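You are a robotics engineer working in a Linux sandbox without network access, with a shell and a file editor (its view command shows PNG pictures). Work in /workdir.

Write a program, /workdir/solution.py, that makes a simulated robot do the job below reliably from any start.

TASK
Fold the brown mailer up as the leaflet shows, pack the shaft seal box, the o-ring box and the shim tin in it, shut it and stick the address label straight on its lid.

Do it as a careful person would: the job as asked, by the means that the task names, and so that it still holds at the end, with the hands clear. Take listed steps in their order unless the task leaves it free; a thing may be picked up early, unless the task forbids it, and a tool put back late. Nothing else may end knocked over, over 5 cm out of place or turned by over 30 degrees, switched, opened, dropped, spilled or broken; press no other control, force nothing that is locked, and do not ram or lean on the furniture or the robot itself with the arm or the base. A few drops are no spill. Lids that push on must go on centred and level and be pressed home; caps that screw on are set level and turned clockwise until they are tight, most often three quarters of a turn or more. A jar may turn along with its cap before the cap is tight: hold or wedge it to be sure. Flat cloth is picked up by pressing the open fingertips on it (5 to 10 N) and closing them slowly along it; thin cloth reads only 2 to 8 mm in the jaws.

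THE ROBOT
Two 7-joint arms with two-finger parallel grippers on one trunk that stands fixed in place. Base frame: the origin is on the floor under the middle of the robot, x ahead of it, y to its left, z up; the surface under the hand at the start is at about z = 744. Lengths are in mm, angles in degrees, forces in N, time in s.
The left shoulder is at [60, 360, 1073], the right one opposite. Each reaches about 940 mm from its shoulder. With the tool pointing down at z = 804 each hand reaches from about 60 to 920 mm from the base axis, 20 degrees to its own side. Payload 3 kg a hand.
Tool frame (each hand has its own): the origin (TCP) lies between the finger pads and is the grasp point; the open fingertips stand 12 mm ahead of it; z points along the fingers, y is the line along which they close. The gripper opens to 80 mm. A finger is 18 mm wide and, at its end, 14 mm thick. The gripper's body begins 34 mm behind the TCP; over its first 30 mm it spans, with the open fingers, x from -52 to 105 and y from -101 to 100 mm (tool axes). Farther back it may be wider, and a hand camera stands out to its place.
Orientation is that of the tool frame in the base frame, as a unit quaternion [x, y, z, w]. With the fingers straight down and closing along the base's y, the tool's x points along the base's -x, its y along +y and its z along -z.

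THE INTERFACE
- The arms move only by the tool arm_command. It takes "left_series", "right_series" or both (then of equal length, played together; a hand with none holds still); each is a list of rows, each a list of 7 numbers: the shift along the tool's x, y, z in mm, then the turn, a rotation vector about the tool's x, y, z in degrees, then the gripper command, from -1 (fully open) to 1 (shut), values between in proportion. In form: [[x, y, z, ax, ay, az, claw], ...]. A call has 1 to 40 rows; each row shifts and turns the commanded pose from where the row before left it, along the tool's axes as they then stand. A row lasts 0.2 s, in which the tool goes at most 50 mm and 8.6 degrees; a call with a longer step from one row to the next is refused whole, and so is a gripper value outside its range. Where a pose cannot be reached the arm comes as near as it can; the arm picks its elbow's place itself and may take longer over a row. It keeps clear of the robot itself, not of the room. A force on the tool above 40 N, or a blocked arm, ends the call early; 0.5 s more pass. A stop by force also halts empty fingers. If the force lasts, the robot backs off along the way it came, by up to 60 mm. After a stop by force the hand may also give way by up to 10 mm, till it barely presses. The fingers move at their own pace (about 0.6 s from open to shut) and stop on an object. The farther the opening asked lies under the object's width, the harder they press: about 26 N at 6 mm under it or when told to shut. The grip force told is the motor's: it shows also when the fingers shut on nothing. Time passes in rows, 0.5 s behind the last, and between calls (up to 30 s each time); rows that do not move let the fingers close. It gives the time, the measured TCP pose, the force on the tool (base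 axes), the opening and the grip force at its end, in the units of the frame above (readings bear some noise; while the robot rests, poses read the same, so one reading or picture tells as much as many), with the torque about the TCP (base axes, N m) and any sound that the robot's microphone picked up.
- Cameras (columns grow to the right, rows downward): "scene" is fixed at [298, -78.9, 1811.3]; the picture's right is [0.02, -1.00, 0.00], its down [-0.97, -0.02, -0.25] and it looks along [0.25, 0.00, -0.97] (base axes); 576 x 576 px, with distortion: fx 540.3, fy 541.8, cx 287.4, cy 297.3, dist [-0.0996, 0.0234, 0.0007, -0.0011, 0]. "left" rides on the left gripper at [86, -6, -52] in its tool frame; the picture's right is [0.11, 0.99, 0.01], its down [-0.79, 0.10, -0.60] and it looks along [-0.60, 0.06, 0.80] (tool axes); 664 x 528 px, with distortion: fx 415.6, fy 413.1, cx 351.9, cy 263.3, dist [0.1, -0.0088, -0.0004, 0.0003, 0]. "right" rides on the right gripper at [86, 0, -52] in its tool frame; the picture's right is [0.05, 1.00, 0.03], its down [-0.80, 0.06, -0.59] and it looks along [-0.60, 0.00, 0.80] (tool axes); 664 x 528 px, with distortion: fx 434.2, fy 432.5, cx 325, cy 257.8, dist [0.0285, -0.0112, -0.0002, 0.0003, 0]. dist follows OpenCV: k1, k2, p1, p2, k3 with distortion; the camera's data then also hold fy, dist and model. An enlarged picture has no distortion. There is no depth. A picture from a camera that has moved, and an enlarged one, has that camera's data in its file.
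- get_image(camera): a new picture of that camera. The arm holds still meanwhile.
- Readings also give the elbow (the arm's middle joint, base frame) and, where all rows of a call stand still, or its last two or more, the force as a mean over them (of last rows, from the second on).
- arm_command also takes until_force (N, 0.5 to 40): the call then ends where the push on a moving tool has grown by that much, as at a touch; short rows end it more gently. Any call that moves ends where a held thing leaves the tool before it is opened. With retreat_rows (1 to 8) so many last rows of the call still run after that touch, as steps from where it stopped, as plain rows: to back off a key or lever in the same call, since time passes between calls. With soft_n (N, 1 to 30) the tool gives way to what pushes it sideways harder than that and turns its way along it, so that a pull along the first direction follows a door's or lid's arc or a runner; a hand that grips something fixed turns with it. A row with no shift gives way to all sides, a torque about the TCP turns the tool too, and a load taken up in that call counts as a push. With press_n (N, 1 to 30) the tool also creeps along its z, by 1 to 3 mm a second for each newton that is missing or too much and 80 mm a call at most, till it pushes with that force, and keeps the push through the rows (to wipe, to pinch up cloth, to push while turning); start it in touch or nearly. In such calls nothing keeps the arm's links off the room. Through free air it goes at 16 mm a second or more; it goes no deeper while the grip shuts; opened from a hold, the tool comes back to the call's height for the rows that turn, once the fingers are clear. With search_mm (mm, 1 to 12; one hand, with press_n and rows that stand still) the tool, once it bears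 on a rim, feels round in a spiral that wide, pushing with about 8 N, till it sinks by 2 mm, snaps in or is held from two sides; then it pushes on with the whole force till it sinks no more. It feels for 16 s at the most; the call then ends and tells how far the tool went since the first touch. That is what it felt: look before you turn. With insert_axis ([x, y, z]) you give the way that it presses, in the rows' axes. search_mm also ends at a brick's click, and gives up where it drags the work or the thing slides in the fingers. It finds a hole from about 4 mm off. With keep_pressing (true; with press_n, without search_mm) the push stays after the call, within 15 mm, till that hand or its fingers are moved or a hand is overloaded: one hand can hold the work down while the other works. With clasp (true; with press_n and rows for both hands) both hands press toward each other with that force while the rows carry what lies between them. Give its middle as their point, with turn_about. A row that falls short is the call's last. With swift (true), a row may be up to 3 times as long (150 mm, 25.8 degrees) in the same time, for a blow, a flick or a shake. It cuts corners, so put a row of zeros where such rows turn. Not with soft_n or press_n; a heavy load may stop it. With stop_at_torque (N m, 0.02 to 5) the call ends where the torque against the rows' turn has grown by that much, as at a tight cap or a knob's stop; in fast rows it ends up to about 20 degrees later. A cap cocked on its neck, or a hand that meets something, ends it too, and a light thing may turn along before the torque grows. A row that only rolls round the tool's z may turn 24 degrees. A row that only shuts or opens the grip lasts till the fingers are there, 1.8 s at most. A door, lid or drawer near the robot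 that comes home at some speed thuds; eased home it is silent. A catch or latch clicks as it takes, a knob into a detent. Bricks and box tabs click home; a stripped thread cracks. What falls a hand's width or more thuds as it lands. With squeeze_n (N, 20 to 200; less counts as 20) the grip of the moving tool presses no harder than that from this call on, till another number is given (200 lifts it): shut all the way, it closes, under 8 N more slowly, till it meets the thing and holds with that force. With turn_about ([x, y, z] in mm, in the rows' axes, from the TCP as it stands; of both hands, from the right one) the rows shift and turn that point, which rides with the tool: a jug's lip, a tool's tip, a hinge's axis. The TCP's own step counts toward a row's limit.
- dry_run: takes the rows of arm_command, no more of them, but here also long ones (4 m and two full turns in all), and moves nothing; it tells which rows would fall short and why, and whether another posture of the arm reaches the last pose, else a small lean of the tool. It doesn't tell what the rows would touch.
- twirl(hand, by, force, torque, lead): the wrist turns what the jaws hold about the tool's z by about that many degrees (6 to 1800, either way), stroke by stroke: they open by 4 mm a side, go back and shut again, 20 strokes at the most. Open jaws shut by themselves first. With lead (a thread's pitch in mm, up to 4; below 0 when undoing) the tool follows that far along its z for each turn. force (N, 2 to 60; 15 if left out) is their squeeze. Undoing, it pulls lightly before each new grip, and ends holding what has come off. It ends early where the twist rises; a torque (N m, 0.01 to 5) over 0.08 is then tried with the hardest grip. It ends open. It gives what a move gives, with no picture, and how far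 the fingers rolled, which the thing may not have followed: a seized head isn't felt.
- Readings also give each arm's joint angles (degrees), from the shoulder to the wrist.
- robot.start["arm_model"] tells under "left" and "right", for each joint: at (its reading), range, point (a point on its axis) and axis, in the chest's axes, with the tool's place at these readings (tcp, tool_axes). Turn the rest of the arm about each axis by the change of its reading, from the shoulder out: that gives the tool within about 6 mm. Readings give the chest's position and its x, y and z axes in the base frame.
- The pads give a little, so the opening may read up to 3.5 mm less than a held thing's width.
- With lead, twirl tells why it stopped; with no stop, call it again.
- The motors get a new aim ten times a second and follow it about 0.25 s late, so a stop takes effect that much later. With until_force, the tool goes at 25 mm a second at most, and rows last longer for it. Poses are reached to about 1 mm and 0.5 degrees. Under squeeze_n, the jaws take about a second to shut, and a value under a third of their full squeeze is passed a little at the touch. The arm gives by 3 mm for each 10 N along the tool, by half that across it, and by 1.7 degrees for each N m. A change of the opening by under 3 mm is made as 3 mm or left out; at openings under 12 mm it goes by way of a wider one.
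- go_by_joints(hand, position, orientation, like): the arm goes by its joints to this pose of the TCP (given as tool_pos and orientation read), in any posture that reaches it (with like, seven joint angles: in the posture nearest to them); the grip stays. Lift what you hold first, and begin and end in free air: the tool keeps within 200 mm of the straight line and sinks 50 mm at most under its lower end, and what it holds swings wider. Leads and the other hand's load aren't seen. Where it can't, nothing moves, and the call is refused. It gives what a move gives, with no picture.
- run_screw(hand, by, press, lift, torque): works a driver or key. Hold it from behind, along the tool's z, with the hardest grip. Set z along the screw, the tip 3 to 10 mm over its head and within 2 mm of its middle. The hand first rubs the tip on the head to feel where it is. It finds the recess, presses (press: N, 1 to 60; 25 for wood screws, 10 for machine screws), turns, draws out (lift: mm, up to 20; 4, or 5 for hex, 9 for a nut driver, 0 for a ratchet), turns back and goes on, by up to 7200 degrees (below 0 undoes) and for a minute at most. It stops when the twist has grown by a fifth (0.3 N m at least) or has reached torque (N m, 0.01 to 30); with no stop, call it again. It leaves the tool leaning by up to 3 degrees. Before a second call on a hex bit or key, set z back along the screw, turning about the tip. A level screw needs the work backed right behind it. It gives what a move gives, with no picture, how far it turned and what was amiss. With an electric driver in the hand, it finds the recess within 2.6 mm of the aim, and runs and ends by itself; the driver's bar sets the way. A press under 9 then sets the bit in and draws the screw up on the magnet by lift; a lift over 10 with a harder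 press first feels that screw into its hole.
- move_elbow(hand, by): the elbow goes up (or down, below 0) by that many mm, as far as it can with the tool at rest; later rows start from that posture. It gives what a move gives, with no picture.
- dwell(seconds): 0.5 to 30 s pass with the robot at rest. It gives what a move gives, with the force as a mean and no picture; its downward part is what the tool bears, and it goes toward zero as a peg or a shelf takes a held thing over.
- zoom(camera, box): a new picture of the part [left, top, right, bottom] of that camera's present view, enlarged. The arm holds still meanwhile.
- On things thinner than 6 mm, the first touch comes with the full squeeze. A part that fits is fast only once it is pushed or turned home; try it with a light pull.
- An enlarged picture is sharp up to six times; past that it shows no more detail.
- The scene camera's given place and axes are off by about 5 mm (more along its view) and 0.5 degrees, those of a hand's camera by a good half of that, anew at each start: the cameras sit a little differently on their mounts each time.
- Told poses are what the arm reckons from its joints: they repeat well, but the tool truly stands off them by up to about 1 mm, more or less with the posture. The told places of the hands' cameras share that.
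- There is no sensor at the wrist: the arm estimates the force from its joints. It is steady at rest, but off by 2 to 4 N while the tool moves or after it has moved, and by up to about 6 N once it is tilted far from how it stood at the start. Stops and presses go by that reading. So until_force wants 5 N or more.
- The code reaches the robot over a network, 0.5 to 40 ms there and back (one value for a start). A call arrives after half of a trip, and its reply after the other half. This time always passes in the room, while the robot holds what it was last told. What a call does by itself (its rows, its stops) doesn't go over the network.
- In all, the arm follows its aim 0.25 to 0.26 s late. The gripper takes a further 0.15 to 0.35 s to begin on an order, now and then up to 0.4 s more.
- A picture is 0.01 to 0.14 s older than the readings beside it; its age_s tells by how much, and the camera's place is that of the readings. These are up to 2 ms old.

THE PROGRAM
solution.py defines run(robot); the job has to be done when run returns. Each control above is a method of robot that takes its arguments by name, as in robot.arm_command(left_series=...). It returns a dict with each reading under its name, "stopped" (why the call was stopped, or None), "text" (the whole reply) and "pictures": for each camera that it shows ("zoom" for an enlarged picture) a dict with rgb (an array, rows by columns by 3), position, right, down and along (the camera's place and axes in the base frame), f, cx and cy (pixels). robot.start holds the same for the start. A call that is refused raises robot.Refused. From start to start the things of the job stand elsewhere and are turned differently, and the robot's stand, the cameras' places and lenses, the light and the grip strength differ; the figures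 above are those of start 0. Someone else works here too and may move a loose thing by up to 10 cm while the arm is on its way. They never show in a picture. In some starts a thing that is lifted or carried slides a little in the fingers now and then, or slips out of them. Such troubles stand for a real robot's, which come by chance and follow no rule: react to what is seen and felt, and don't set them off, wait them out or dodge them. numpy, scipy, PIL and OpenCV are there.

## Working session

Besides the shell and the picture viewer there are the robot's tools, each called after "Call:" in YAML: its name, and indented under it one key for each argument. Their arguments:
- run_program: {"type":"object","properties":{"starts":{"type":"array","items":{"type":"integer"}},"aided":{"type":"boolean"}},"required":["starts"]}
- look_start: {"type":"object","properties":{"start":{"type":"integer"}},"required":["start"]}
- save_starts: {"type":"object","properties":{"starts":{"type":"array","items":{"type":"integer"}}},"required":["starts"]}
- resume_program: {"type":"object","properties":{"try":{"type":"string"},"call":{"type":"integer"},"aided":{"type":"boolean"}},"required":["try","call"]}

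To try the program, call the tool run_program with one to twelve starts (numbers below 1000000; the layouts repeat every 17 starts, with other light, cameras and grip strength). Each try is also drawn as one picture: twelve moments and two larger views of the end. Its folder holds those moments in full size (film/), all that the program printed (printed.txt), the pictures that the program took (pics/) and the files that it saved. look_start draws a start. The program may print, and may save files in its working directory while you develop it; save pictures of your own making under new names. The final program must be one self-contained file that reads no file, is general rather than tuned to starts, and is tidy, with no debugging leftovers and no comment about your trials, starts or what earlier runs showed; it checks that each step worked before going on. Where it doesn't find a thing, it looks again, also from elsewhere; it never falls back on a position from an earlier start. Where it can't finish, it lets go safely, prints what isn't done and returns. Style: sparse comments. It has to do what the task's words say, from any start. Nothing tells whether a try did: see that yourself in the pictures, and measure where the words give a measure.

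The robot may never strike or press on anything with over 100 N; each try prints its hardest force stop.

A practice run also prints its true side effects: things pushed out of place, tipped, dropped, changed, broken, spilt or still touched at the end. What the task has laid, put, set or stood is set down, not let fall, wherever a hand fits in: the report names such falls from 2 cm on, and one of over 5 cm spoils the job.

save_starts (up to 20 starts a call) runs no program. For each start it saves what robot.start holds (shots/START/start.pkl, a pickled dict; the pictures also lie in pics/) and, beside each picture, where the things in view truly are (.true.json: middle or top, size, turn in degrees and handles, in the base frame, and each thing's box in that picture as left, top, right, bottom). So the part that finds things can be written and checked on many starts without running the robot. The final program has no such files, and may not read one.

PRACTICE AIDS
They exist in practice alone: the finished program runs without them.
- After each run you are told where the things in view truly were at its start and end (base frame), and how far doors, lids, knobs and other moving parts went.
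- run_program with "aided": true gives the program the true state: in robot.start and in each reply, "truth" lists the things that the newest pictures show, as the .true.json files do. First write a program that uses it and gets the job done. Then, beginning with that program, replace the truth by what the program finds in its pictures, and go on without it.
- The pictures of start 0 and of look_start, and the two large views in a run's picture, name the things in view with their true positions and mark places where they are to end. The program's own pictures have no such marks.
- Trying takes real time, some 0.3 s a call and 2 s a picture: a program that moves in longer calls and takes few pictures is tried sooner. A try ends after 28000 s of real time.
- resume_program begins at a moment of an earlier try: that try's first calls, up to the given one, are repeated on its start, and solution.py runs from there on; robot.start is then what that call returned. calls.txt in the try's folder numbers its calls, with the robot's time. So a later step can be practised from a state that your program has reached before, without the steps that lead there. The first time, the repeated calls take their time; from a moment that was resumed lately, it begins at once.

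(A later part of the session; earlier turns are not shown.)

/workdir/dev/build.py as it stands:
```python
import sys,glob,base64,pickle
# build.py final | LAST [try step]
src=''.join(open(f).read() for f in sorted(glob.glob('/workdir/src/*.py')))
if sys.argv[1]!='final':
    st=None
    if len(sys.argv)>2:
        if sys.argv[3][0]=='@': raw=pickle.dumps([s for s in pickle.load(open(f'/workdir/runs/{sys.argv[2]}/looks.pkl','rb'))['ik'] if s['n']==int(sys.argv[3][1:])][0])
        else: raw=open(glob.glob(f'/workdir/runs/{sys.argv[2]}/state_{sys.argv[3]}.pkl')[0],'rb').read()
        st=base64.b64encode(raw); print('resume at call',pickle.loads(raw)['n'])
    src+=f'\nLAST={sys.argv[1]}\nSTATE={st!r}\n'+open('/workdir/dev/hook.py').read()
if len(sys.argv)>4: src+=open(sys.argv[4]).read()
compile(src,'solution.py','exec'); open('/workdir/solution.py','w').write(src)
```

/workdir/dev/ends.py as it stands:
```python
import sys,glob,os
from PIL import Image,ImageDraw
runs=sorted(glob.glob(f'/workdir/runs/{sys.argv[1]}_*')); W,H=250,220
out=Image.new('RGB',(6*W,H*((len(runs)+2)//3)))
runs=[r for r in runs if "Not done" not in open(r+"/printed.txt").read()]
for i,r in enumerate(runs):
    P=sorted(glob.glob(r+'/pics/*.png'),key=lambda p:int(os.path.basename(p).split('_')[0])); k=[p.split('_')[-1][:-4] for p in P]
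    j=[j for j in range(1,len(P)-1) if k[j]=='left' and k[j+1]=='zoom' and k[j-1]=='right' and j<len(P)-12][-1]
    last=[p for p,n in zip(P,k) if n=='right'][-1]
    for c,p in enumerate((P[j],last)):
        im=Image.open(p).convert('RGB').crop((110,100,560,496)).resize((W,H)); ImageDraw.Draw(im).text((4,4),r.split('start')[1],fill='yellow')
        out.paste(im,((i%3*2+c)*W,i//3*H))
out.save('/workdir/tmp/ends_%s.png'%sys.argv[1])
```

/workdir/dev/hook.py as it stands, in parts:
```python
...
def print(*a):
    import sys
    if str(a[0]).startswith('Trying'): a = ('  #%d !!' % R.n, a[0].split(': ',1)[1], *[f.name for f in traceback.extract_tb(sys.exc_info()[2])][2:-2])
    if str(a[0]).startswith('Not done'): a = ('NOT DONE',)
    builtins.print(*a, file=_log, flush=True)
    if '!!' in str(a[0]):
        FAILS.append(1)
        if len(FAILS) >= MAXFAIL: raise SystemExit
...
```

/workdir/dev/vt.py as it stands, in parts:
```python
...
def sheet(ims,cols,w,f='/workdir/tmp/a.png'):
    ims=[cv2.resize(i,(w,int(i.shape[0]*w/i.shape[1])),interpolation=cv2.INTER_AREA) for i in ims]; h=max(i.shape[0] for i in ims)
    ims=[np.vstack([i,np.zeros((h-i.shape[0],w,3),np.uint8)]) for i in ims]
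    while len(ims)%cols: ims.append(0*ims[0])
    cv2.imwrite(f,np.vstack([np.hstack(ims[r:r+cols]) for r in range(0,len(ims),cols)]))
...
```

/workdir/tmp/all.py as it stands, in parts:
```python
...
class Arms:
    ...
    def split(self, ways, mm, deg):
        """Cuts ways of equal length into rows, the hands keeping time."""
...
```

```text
truly, parts that move: brown mailer right lid wing turns from 90 (shut) to 0 (open) degrees: 0 at the start, 0 to 152.2 on the way, 89.3 at the end; brown mailer front wall turns from 90 (shut) to 0 (open) degrees: 0 at the start, 0 to 128.1 on the way, 89.2 at the end; brown mailer right back ear turns from 90 (shut) to 0 (open) degrees: 0 at the start, -39.6 to 152.5 on the way, 89.5 at the end; brown mailer lid turns from 90 (shut) to 0 (open) degrees: -0 at the start, -117.1 to 91.5 on the way, 91.1 at the end; brown mailer back wall turns from 90 (shut) to 0 (open) degrees: -0 at the start, -0 to 151.1 on the way, 91.2 at the end; brown mailer left front ear turns from 90 (shut) to 0 (open) degrees: -0 at the start, -0 to 155.8 on the way, 89.5 at the end; brown mailer right front ear turns from 90 (shut) to 0 (open) degrees: -0 at the start, -0 to 153.3 on the way, 89.5 at the end; brown mailer tuck flap turns from 90 (shut) to 0 (open) degrees: -0 at the start, -0.4 to 133.3 on the way, 88.5 at the end

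start 830027: the program ran to its end; ended at 975 s after 659 calls; force stops 0; side effects: none; picture: runs/125_start830027/film.png
truly, at the start (base frame, mm): brown mailer middle [507.0, 47.0, 738.0], turned -101.0 degrees; shaft seal box middle [405.0, 345.0, 746.0], turned -42.0 degrees; brown mailer inside top [511.0, 46.0, 739.0], turned -101.0 degrees; o-ring box middle [531.0, 398.0, 745.0], turned -133.0 degrees; shim tin middle [661.0, 313.0, 745.0], turned 175.0 degrees; address label middle [680.0, -230.0, 811.0], turned -50.0 degrees; brown mailer right back ear middle [572.0, -85.0, 738.0], turned to 0.0 degrees (shut 90.0, open 0.0); brown mailer right wall top middle [476.0, -110.0, 738.0], turned to 0.0 degrees (shut 90.0, open 0.0); label feeder middle [711.0, -204.0, 774.0], turned -50.0 degrees; brown mailer right inner wall middle [469.0, -144.0, 738.0], turned to 0.0 degrees (shut 90.0, open 0.0); brown mailer right outer wall middle [483.0, -76.0, 738.0], turned to -0.0 degrees (shut 90.0, open 0.0); brown mailer right lid wing middle [663.0, -91.0, 738.0], turned to 0.0 degrees (shut 90.0, open 0.0); brown mailer left inner wall middle [544.0, 237.0, 738.0], turned to 0.0 degrees (shut 90.0, open 0.0); brown mailer back wall middle [596.0, 29.0, 738.0], turned to -0.0 degrees (shut 90.0, open 0.0); brown mailer right front ear middle [397.0, -50.0, 738.0], turned to -0.0 degrees (shut 90.0, open 0.0); brown mailer lid middle [683.0, 12.0, 738.0], turned to -0.0 degrees (shut 90.0, open 0.0)
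truly, at the end (base frame, mm): brown mailer middle [524.0, 135.0, 738.0], turned -121.0 degrees; address label middle [511.0, 120.0, 800.0], turned -120.0 degrees; brown mailer left wall top middle [569.0, 213.0, 801.0], turned to 85.1 degrees (shut 90.0, open 0.0); brown mailer right wall top middle [478.0, 57.0, 801.0], turned to 85.4 degrees (shut 90.0, open 0.0); brown mailer left lid wing middle [566.0, 205.0, 775.0], turned to 89.3 degrees (shut 90.0, open 0.0); brown mailer left outer wall middle [571.0, 215.0, 770.0], turned to 89.6 degrees (shut 90.0, open 0.0); brown mailer left inner wall middle [568.0, 209.0, 770.0], turned to 94.2 degrees (shut 90.0, open 0.0); label feeder middle [711.0, -204.0, 774.0], turned -50.0 degrees; brown mailer right outer wall middle [476.0, 54.0, 770.0], turned to 89.6 degrees (shut 90.0, open 0.0); brown mailer right lid wing middle [482.0, 64.0, 775.0], turned to 89.1 degrees (shut 90.0, open 0.0); brown mailer lid middle [524.0, 135.0, 799.0], turned to 91.2 degrees (shut 90.0, open 0.0); brown mailer right inner wall middle [480.0, 61.0, 770.0], turned to 94.0 degrees (shut 90.0, open 0.0); brown mailer front wall middle [472.0, 165.0, 769.0], turned to 89.3 degrees (shut 90.0, open 0.0); brown mailer tuck flap middle [475.0, 164.0, 768.0], turned to 88.4 degrees (shut 90.0, open 0.0); brown mailer back wall middle [574.0, 105.0, 770.0], turned to 91.1 degrees (shut 90.0, open 0.0)
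truly, parts that move: brown mailer right back ear turns from 90 (shut) to 0 (open) degrees: 0 at the start, -37.1 to 148.9 on the way, 89.5 at the end; brown mailer right wall top turns from 90 (shut) to 0 (open) degrees: 0 at the start, 0 to 94 on the way, 85.4 at the end; brown mailer right inner wall turns from 90 (shut) to 0 (open) degrees: 0 at the start, 0 to 96.4 on the way, 94 at the end; brown mailer right outer wall turns from 90 (shut) to 0 (open) degrees: -0 at the start, -0 to 90.4 on the way, 89.6 at the end; brown mailer right lid wing turns from 90 (shut) to 0 (open) degrees: 0 at the start, 0 to 148 on the way, 89.1 at the end; brown mailer left inner wall turns from 90 (shut) to 0 (open) degrees: 0 at the start, 0 to 109.8 on the way, 94.2 at the end; brown mailer back wall turns from 90 (shut) to 0 (open) degrees: -0 at the start, -0 to 150.5 on the way, 91.1 at the end; brown mailer right front ear turns from 90 (shut) to 0 (open) degrees: -0 at the start, -0 to 152.2 on the way, 89.5 at the end
Trying to fold and lock the right side: the shim tin is not gripped
```

```bash
cd /workdir && grep -n -i "left the tool\|thud" runs/125_*/calls.txt | cut -c1-260 | head -20; sed -n '570,600p' runs/125_start830022/calls.txt | cut -c1-200; ls runs/125_start830022/pics | grep png | tail -75 | tr '\n' ' '
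```

```text
570 857.7 s arm_command
571 860.6 s arm_command
572 862.5 s arm_command
573 863.6 s arm_command
574 866.5 s arm_command
575 866.5 s get_image
576 867.5 s move_elbow
577 870.7 s arm_command
578 872.6 s arm_command
579 873.7 s move_elbow
580 876.0 s arm_command
581 876.0 s get_image
582 879.3 s arm_command
583 879.3 s get_image
584 880.6 s arm_command
585 881.8 s arm_command
586 883.0 s move_elbow
587 883.8 s arm_command
588 886.1 s arm_command
589 886.1 s get_image
590 888.1 s arm_command
591 889.6 s arm_command
592 890.9 s arm_command
593 891.0 s get_image
594 892.5 s arm_command
595 895.0 s arm_command
596 897.3 s arm_command
597 898.4 s arm_command
598 898.4 s get_image
599 901.2 s arm_command
600 904.0 s arm_command
513_right.png 516_left.png 527_left.png 528_zoom.png 529_left.png 530_right.png 533_zoom.png 534_left.png 535_right.png 538_left.png 547_zoom.png 548_left.png 549_right.png 555_left.png 556_zoom.png 557_left.png 558_right.png 561_left.png 568_zoom.png 569_left.png 570_right.png 576_left.png 577_zoom.png 578_left.png 579_right.png 582_left.png 593_left.png 594_zoom.png 595_left.png 596_right.png 600_zoom.png 601_left.png 602_right.png 605_left.png 607_left.png 611_left.png 615_left.png 621_right.png 627_scene.png 633_left.png 635_left.png 641_left.png 645_left.png 650_right.png 657_scene.png 662_left.png 664_left.png 670_left.png 674_left.png 680_right.png 688_scene.png 693_zoom.png 694_left.png 695_right.png 700_left.png 702_left.png 708_left.png 712_left.png 718_right.png 725_scene.png 730_left.png 732_left.png 738_left.png 742_left.png 747_right.png 754_scene.png 758_zoom.png 759_left.png 760_right.png 765_left.png 767_left.png 773_left.png 777_left.png 782_right.png 789_scene.png 
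```

```bash
cd /workdir && python3 - <<'EOF'
import cv2,numpy as np
exec(open('/workdir/dev/vt.py').read())
sheet([cv2.imread(f'runs/125_start830022/pics/{n}.png') for n in ('582_left','593_left','594_zoom','605_left','607_left','627_scene')],3,500)
EOF
grep -h "left the tool" runs/*/log.txt | wc -l; grep -l "slipped out" runs/*/log.txt runs/*/printed.txt | tr '\n' ' '
```

```text
48
runs/068_start3/log.txt runs/082_start4/log.txt runs/082_start6/log.txt runs/083_start12/log.txt runs/083_start9/log.txt runs/090_start130/log.txt runs/095_start136/log.txt runs/101_start157/log.txt runs/101_start164/log.txt runs/101_start168/log.txt runs/102_start175/log.txt runs/119_start829994/log.txt runs/122_start1058/log.txt runs/122_start1080/log.txt runs/123_start1002/log.txt runs/103_start208/printed.txt runs/105_start4042/printed.txt runs/105_start4043/printed.txt runs/106_start510001/printed.txt runs/106_start510003/printed.txt runs/112_start510001/printed.txt runs/112_start510003/printed.txt runs/112_start829999/printed.txt runs/120_start830007/printed.txt runs/120_start830014/printed.txt runs/125_start830017/printed.txt runs/125_start830018/printed.txt runs/125_start830022/printed.txt 
```

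View /workdir/tmp/a.png

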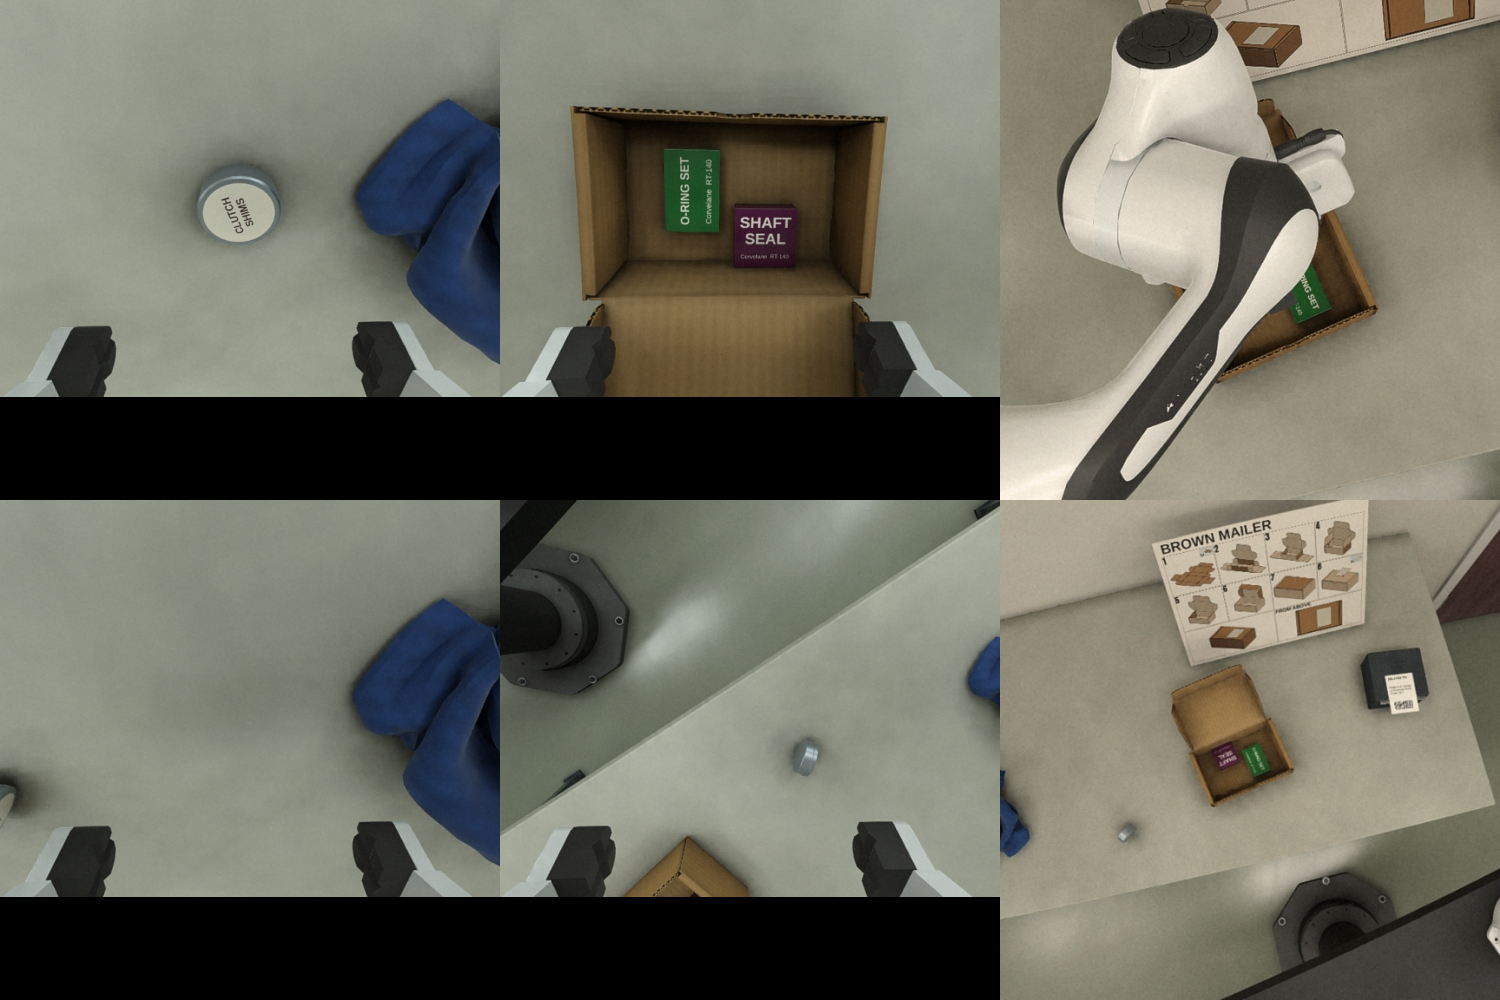

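```bash
cd /workdir && python3 dev/build.py 2 && python3 -c "import solution" && sed -n '/^def back_lift_script/,/^def ear_script/p' src/d_scripts.py
```

```text
def back_lift_script(front):
    """Tips the blank up by its front wall, gets a finger under the lid and lifts it."""
    def lift(angle, clear=0):
        c, s = cs(np.interp(angle, [30, 80], [58, 35]))
        R = aimed((-s, 0, -c), -Y) @ rot(Z, -np.interp(angle, [0, 20, 90, 100], [0, 25, 90, 100]))
        point = 59 * Y + rot(X, angle) @ [np.interp(angle, [20, 70], [68, 56]) + clear, 196, -1.5]
        return pose(point - R @ [0, -40, -2], R)

    press, grip = hand((-45, -18, 1.5), lean=(0, -12), at=(9, 0, 12)), front_grip(front, lean=-5)
    return [work(up(lift(13, 50), 110), gap=80, far=True), work(shift(lift(13, 50), y=25)),
            hold(tipped(grip, -226, 130), deg=4), work([lift(13, 35), lift(13)], mm=20), hold(up(grip, 1), deg=3),
            hold(gap=50, rest=4), hold(back(grip, 60), mm=15, free=True),
            hold([up(hand((-80, -40, 0), (-1, -1)), 130), up(press, 120)], gap=80),
            hold(up(press, 25)), hold([up(press, 5), up(press, -7)], mm=(4, 2)),
            work(arc(lift, 13, 100, 6), rest=12),
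            work(arc(lift, 100, 40, 6) + [lift(40, 40), up(lift(40, 50), 70)]), hold(up(press, 110))]


def back_over_script(angle, over):
    """Lays the back wall over the floor and presses its crease."""
    def point(angle, reach, off=0):
        return 59 * Y + rot(X, angle) @ [45, reach, -off]

    def push(angle, reach=218):
        return hand(point(angle, reach), (1, 0), (10, np.interp(angle, [90, 148], [0, 32])), (0, -40, 12))

    def root(angle, reach=56, off=1.5, lean=25):
        return hand(point(angle, reach, off), (1, 0), (5, lean), (0, 14, 12))

    def ease(angle):
        return root(angle, 215, lean=np.interp(angle, [80, 125], [10, 32]))

    press, low = hand((-190, 0, 1.5), (-1, 0)), angle - 8
    return [hold(up(press, 100), gap=80, far=True), work(up(push(low + 2, 245), 70), gap=80, far=True), LOOK,
            *press_down(press), work([push(low + 2, 245), push(low - 1, 232), push(low)]),
            work(arc(push, low, 148, 5)), work(root(143, 140, lean=32), mm=15), work(gap=0),
            work([root(133, 64, 3, 30), root(133)], mm=15), work(arc(root, 133, over, 2), rest=40),
            work(arc(root, over, 133, 5) + [root(133, 64, 3, 30), root(130, 140, lean=32), ease(125)], mm=15),
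            work(arc(ease, 125, 80) + [up(ease(80), 50)]), hold(up(press, 100))]


def lid_forward_script(lid):
    """Pushes the lid forward, which stands the back wall upright again."""
    def push(angle):
        return hand(59 * Y + rot(X, angle) @ [45, 218, -1.5], (1, 0), (14, 0), (0, -20, 12))

    low = 68 + 0.7 * min(lid, 0)
    return [work(shift(push(low), 0, 30, 60), gap=40, far=True), work(shift(push(low), 0, 30), mm=20),
            work(arc(push, low, 98, 4), rest=16),
            work(arc(push, 98, 80, 4) + [shift(push(80), 30, 0, 60)])]


def lid_back_script(lid):
    def push(angle):
        return hand(apply(lid_frame(angle), (55, 145, 1.5)), lean=(5, 0), at=(-9, 0, 12))

    return [work(up(push(lid + 13), 55), gap=20, far=True), work(push(lid + 13)),
            work(arc(push, lid + 13, -35), rest=8), work(arc(push, -35, 5) + [hand((200, -20, 210))])]


def ear_script(end, wall):
```

Call:
run_program:
  starts: [830023]
  aided: true

```text
start 830023: the program ran to its end; ended at 264 s after 166 calls; force stops 0; side effects: none; picture: runs/126_start830023/film.png
truly, at the start (base frame, mm): brown mailer middle [474.0, 74.0, 745.0], turned -68.0 degrees; shaft seal box middle [616.0, 368.0, 752.0], turned 80.0 degrees; brown mailer inside top [478.0, 76.0, 746.0], turned -68.0 degrees; o-ring box middle [500.0, 524.0, 752.0], turned 4.0 degrees; shim tin middle [378.0, 438.0, 752.0], turned 157.0 degrees; address label middle [635.0, -177.0, 819.0], turned -94.0 degrees; brown mailer right lid wing middle [681.0, 46.0, 745.0], turned to 0.0 degrees (shut 90.0, open 0.0); brown mailer right back ear middle [601.0, 1.0, 745.0], turned to 0.0 degrees (shut 90.0, open 0.0); label feeder middle [676.0, -180.0, 781.0], turned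 -94.0 degrees; brown mailer lid middle [640.0, 143.0, 745.0], turned to -0.0 degrees (shut 90.0, open 0.0); brown mailer back wall middle [558.0, 109.0, 745.0], turned to -0.0 degrees (shut 90.0, open 0.0); brown mailer right outer wall middle [522.0, -41.0, 745.0], turned to -0.0 degrees (shut 90.0, open 0.0); brown mailer right wall top middle [535.0, -73.0, 745.0], turned to 0.0 degrees (shut 90.0, open 0.0); brown mailer right inner wall middle [548.0, -105.0, 745.0], turned to 0.0 degrees (shut 90.0, open 0.0); brown mailer left inner wall middle [400.0, 254.0, 745.0], turned to 0.0 degrees (shut 90.0, open 0.0); brown mailer left wall top middle [413.0, 222.0, 745.0], turned to 0.0 degrees (shut 90.0, open 0.0)
truly, at the end (base frame, mm): brown mailer middle [440.0, 75.0, 745.0], turned -86.0 degrees; shaft seal box middle [616.0, 368.0, 752.0], turned 80.0 degrees; brown mailer inside top [444.0, 76.0, 747.0], turned -86.0 degrees; o-ring box middle [500.0, 524.0, 752.0], turned 4.0 degrees; shim tin middle [378.0, 438.0, 752.0], turned 157.0 degrees; address label middle [635.0, -177.0, 819.0], turned -94.0 degrees; brown mailer left lid wing middle [487.0, 185.0, 866.0], turned to 1.2 degrees (shut 90.0, open 0.0); brown mailer right lid wing middle [503.0, -26.0, 866.0], turned to 1.2 degrees (shut 90.0, open 0.0); brown mailer tuck flap middle [490.0, 79.0, 950.0], turned to 0.8 degrees (shut 90.0, open 0.0); brown mailer right inner wall middle [454.0, -118.0, 745.0], turned to 0.2 degrees (shut 90.0, open 0.0); brown mailer left inner wall middle [425.0, 269.0, 745.0], turned to 0.1 degrees (shut 90.0, open 0.0); brown mailer left back ear middle [498.0, 195.0, 775.0], turned to -16.0 degrees (shut 90.0, open 0.0); brown mailer right back ear middle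 [515.0, -35.0, 775.0], turned to -16.0 degrees (shut 90.0, open 0.0); brown mailer right wall top middle [452.0, -84.0, 745.0], turned to -0.2 degrees (shut 90.0, open 0.0); brown mailer right front ear middle [381.0, -46.0, 774.0], turned to 0.2 degrees (shut 90.0, open 0.0); brown mailer left wall top middle [428.0, 235.0, 745.0], turned to 0.1 degrees (shut 90.0, open 0.0)
truly, parts that move: brown mailer right lid wing turns from 90 (shut) to 0 (open) degrees: 0 at the start, 0 to 1.3 on the way, 1.2 at the end; brown mailer right back ear turns from 90 (shut) to 0 (open) degrees: 0 at the start, -35.1 to 1.7 on the way, -16 at the end; brown mailer lid turns from 90 (shut) to 0 (open) degrees: -0 at the start, -0 to 16.7 on the way, 4.2 at the end; brown mailer back wall turns from 90 (shut) to 0 (open) degrees: -0 at the start, -0.1 to 150 on the way, 89.3 at the end; brown mailer right outer wall turns from 90 (shut) to 0 (open) degrees: -0 at the start, -0.2 to 2.1 on the way, 0 at the end; brown mailer right wall top turns from 90 (shut) to 0 (open) degrees: 0 at the start, -0.2 to 2.6 on the way, -0.2 at the end; brown mailer right inner wall turns from 90 (shut) to 0 (open) degrees: 0 at the start, 0 to 2.3 on the way, 0.2 at the end; brown mailer left inner wall turns from 90 (shut) to 0 (open) degrees: 0 at the start, -0.1 to 0.1 on the way, 0.1 at the end
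```

```bash
cd /workdir && cat runs/126_start830023/log.txt | cut -c1-150; ls runs/125_start830023; ls runs/125_start830023/pics | grep png | sed -n '18,60p' | tr '\n' ' '; python3 - <<'EOF'
exec(open('/workdir/dev/vt.py').read())
fs=[f for f in sorted(glob.glob('runs/125_start830023/pics/*zoom.png')) if 90<int(f.split('/')[-1][:3])<215]
print(fs)
sheet([cv2.imread(f) for f in fs[:12]],4,380)
EOF
```

```text
[0] #0 t0 
  #44 feel 0.9 z743.0/743.5
  #52 find o-ring box 1.0 err (0,-0,0,0) size (-3,-3,0)
[1] #58 t89 (333,77,13) z743.9
  #58 route (474,74,-68) -> (437,74,-87)
  #68 feel -0.1 -0.1 z743.9/743.5
  #76 look 0.96 moved(-0,4,1)
  #107 look 0.97 F75
[2] #110 t167 
  #110 route (441,75,-86) -> (441,75,-86)
  #141 look 0.93 B45
  #163 look 0.94 F74 B89 L5
[3] #166 t264 
end #166 t264 cpu 21 real 338
calls.txt
film
film.png
pics
printed.txt
solution.py
068_right.png 070_right.png 079_zoom.png 080_left.png 081_right.png 095_zoom.png 096_left.png 097_right.png 104_zoom.png 105_left.png 106_right.png 130_zoom.png 131_left.png 132_right.png 137_zoom.png 138_left.png 139_right.png 143_zoom.png 144_left.png 145_right.png 176_zoom.png 177_left.png 178_right.png 181_zoom.png 182_left.png 183_right.png 187_zoom.png 188_left.png 189_right.png 193_zoom.png 194_left.png 195_right.png 210_zoom.png 211_left.png 212_right.png 215_zoom.png 216_left.png 217_right.png 221_zoom.png 222_left.png 223_right.png 244_zoom.png 245_left.png ['runs/125_start830023/pics/095_zoom.png', 'runs/125_start830023/pics/104_zoom.png', 'runs/125_start830023/pics/130_zoom.png', 'runs/125_start830023/pics/137_zoom.png', 'runs/125_start830023/pics/143_zoom.png', 'runs/125_start830023/pics/176_zoom.png', 'runs/125_start830023/pics/181_zoom.png', 'runs/125_start830023/pics/187_zoom.png', 'runs/125_start830023/pics/193_zoom.png',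 'runs/125_start830023/pics/210_zoom.png']
```

View /workdir/tmp/a.png

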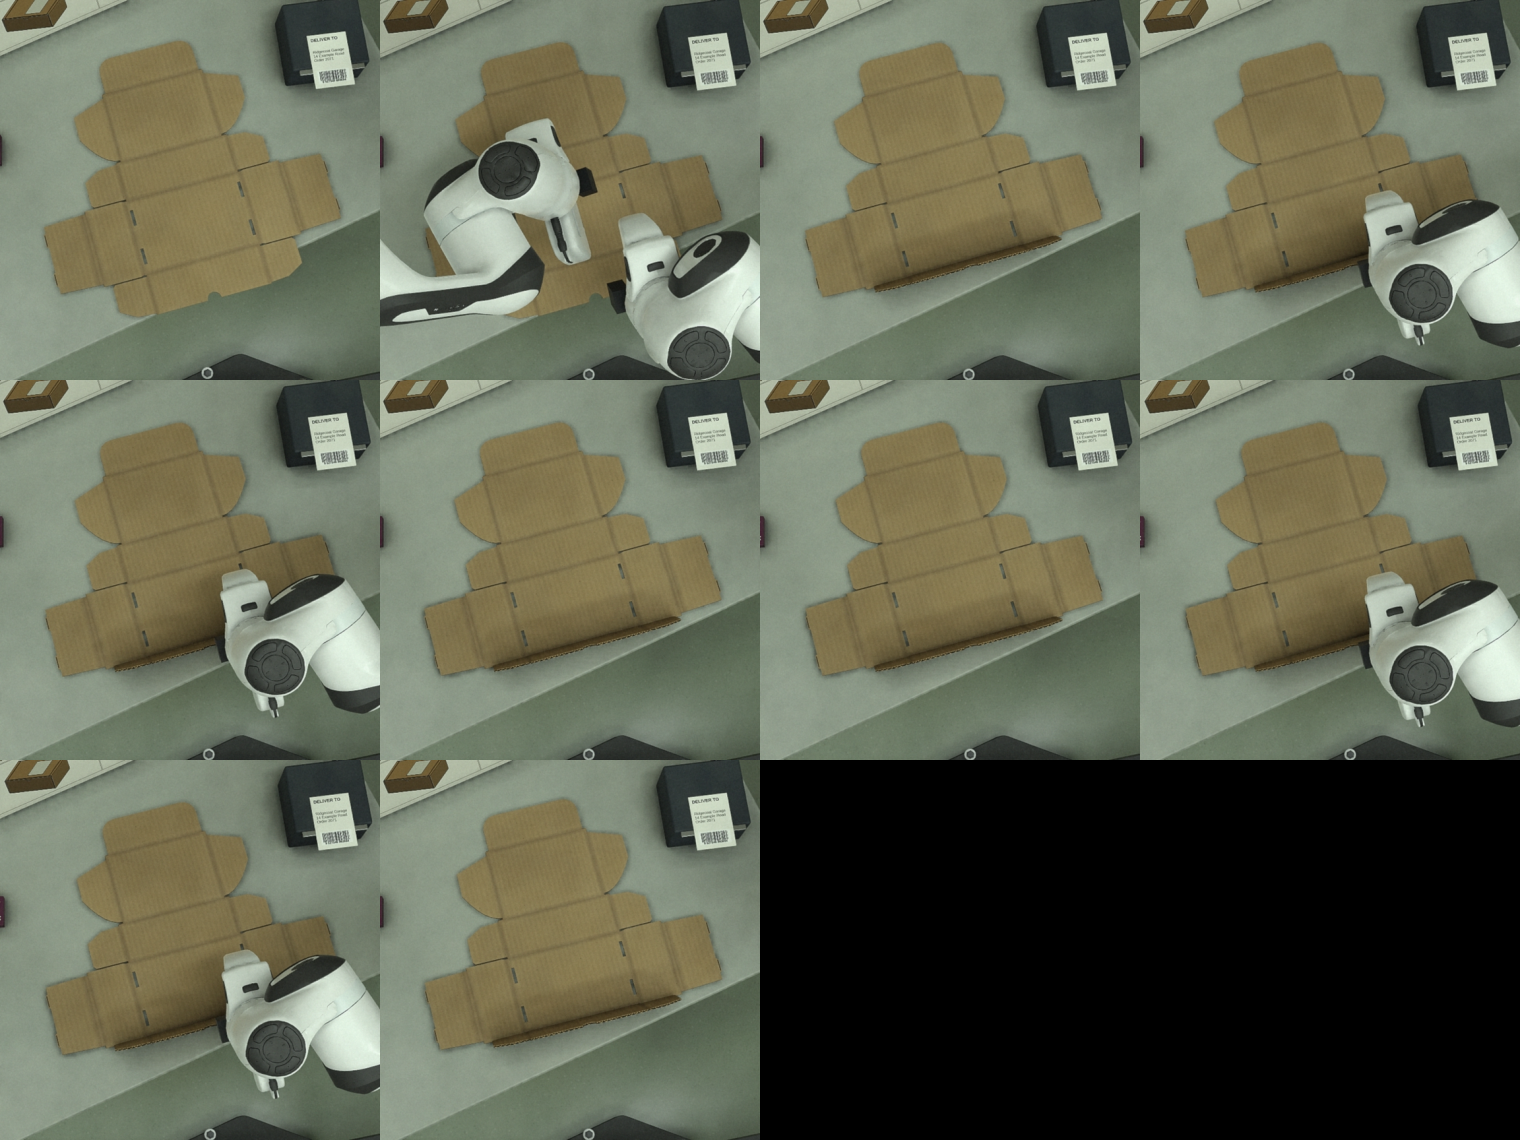

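```bash
cd /workdir && python3 dev/build.py final && cmp solution.py tmp/final_125.py && echo same; awk 'length>120' solution.py | wc -l; python3 -c "import solution" && wc -l solution.py && OMP_NUM_THREADS=1 python3 dev/ends.py 125
```

```text
same
0
2058 solution.py
```

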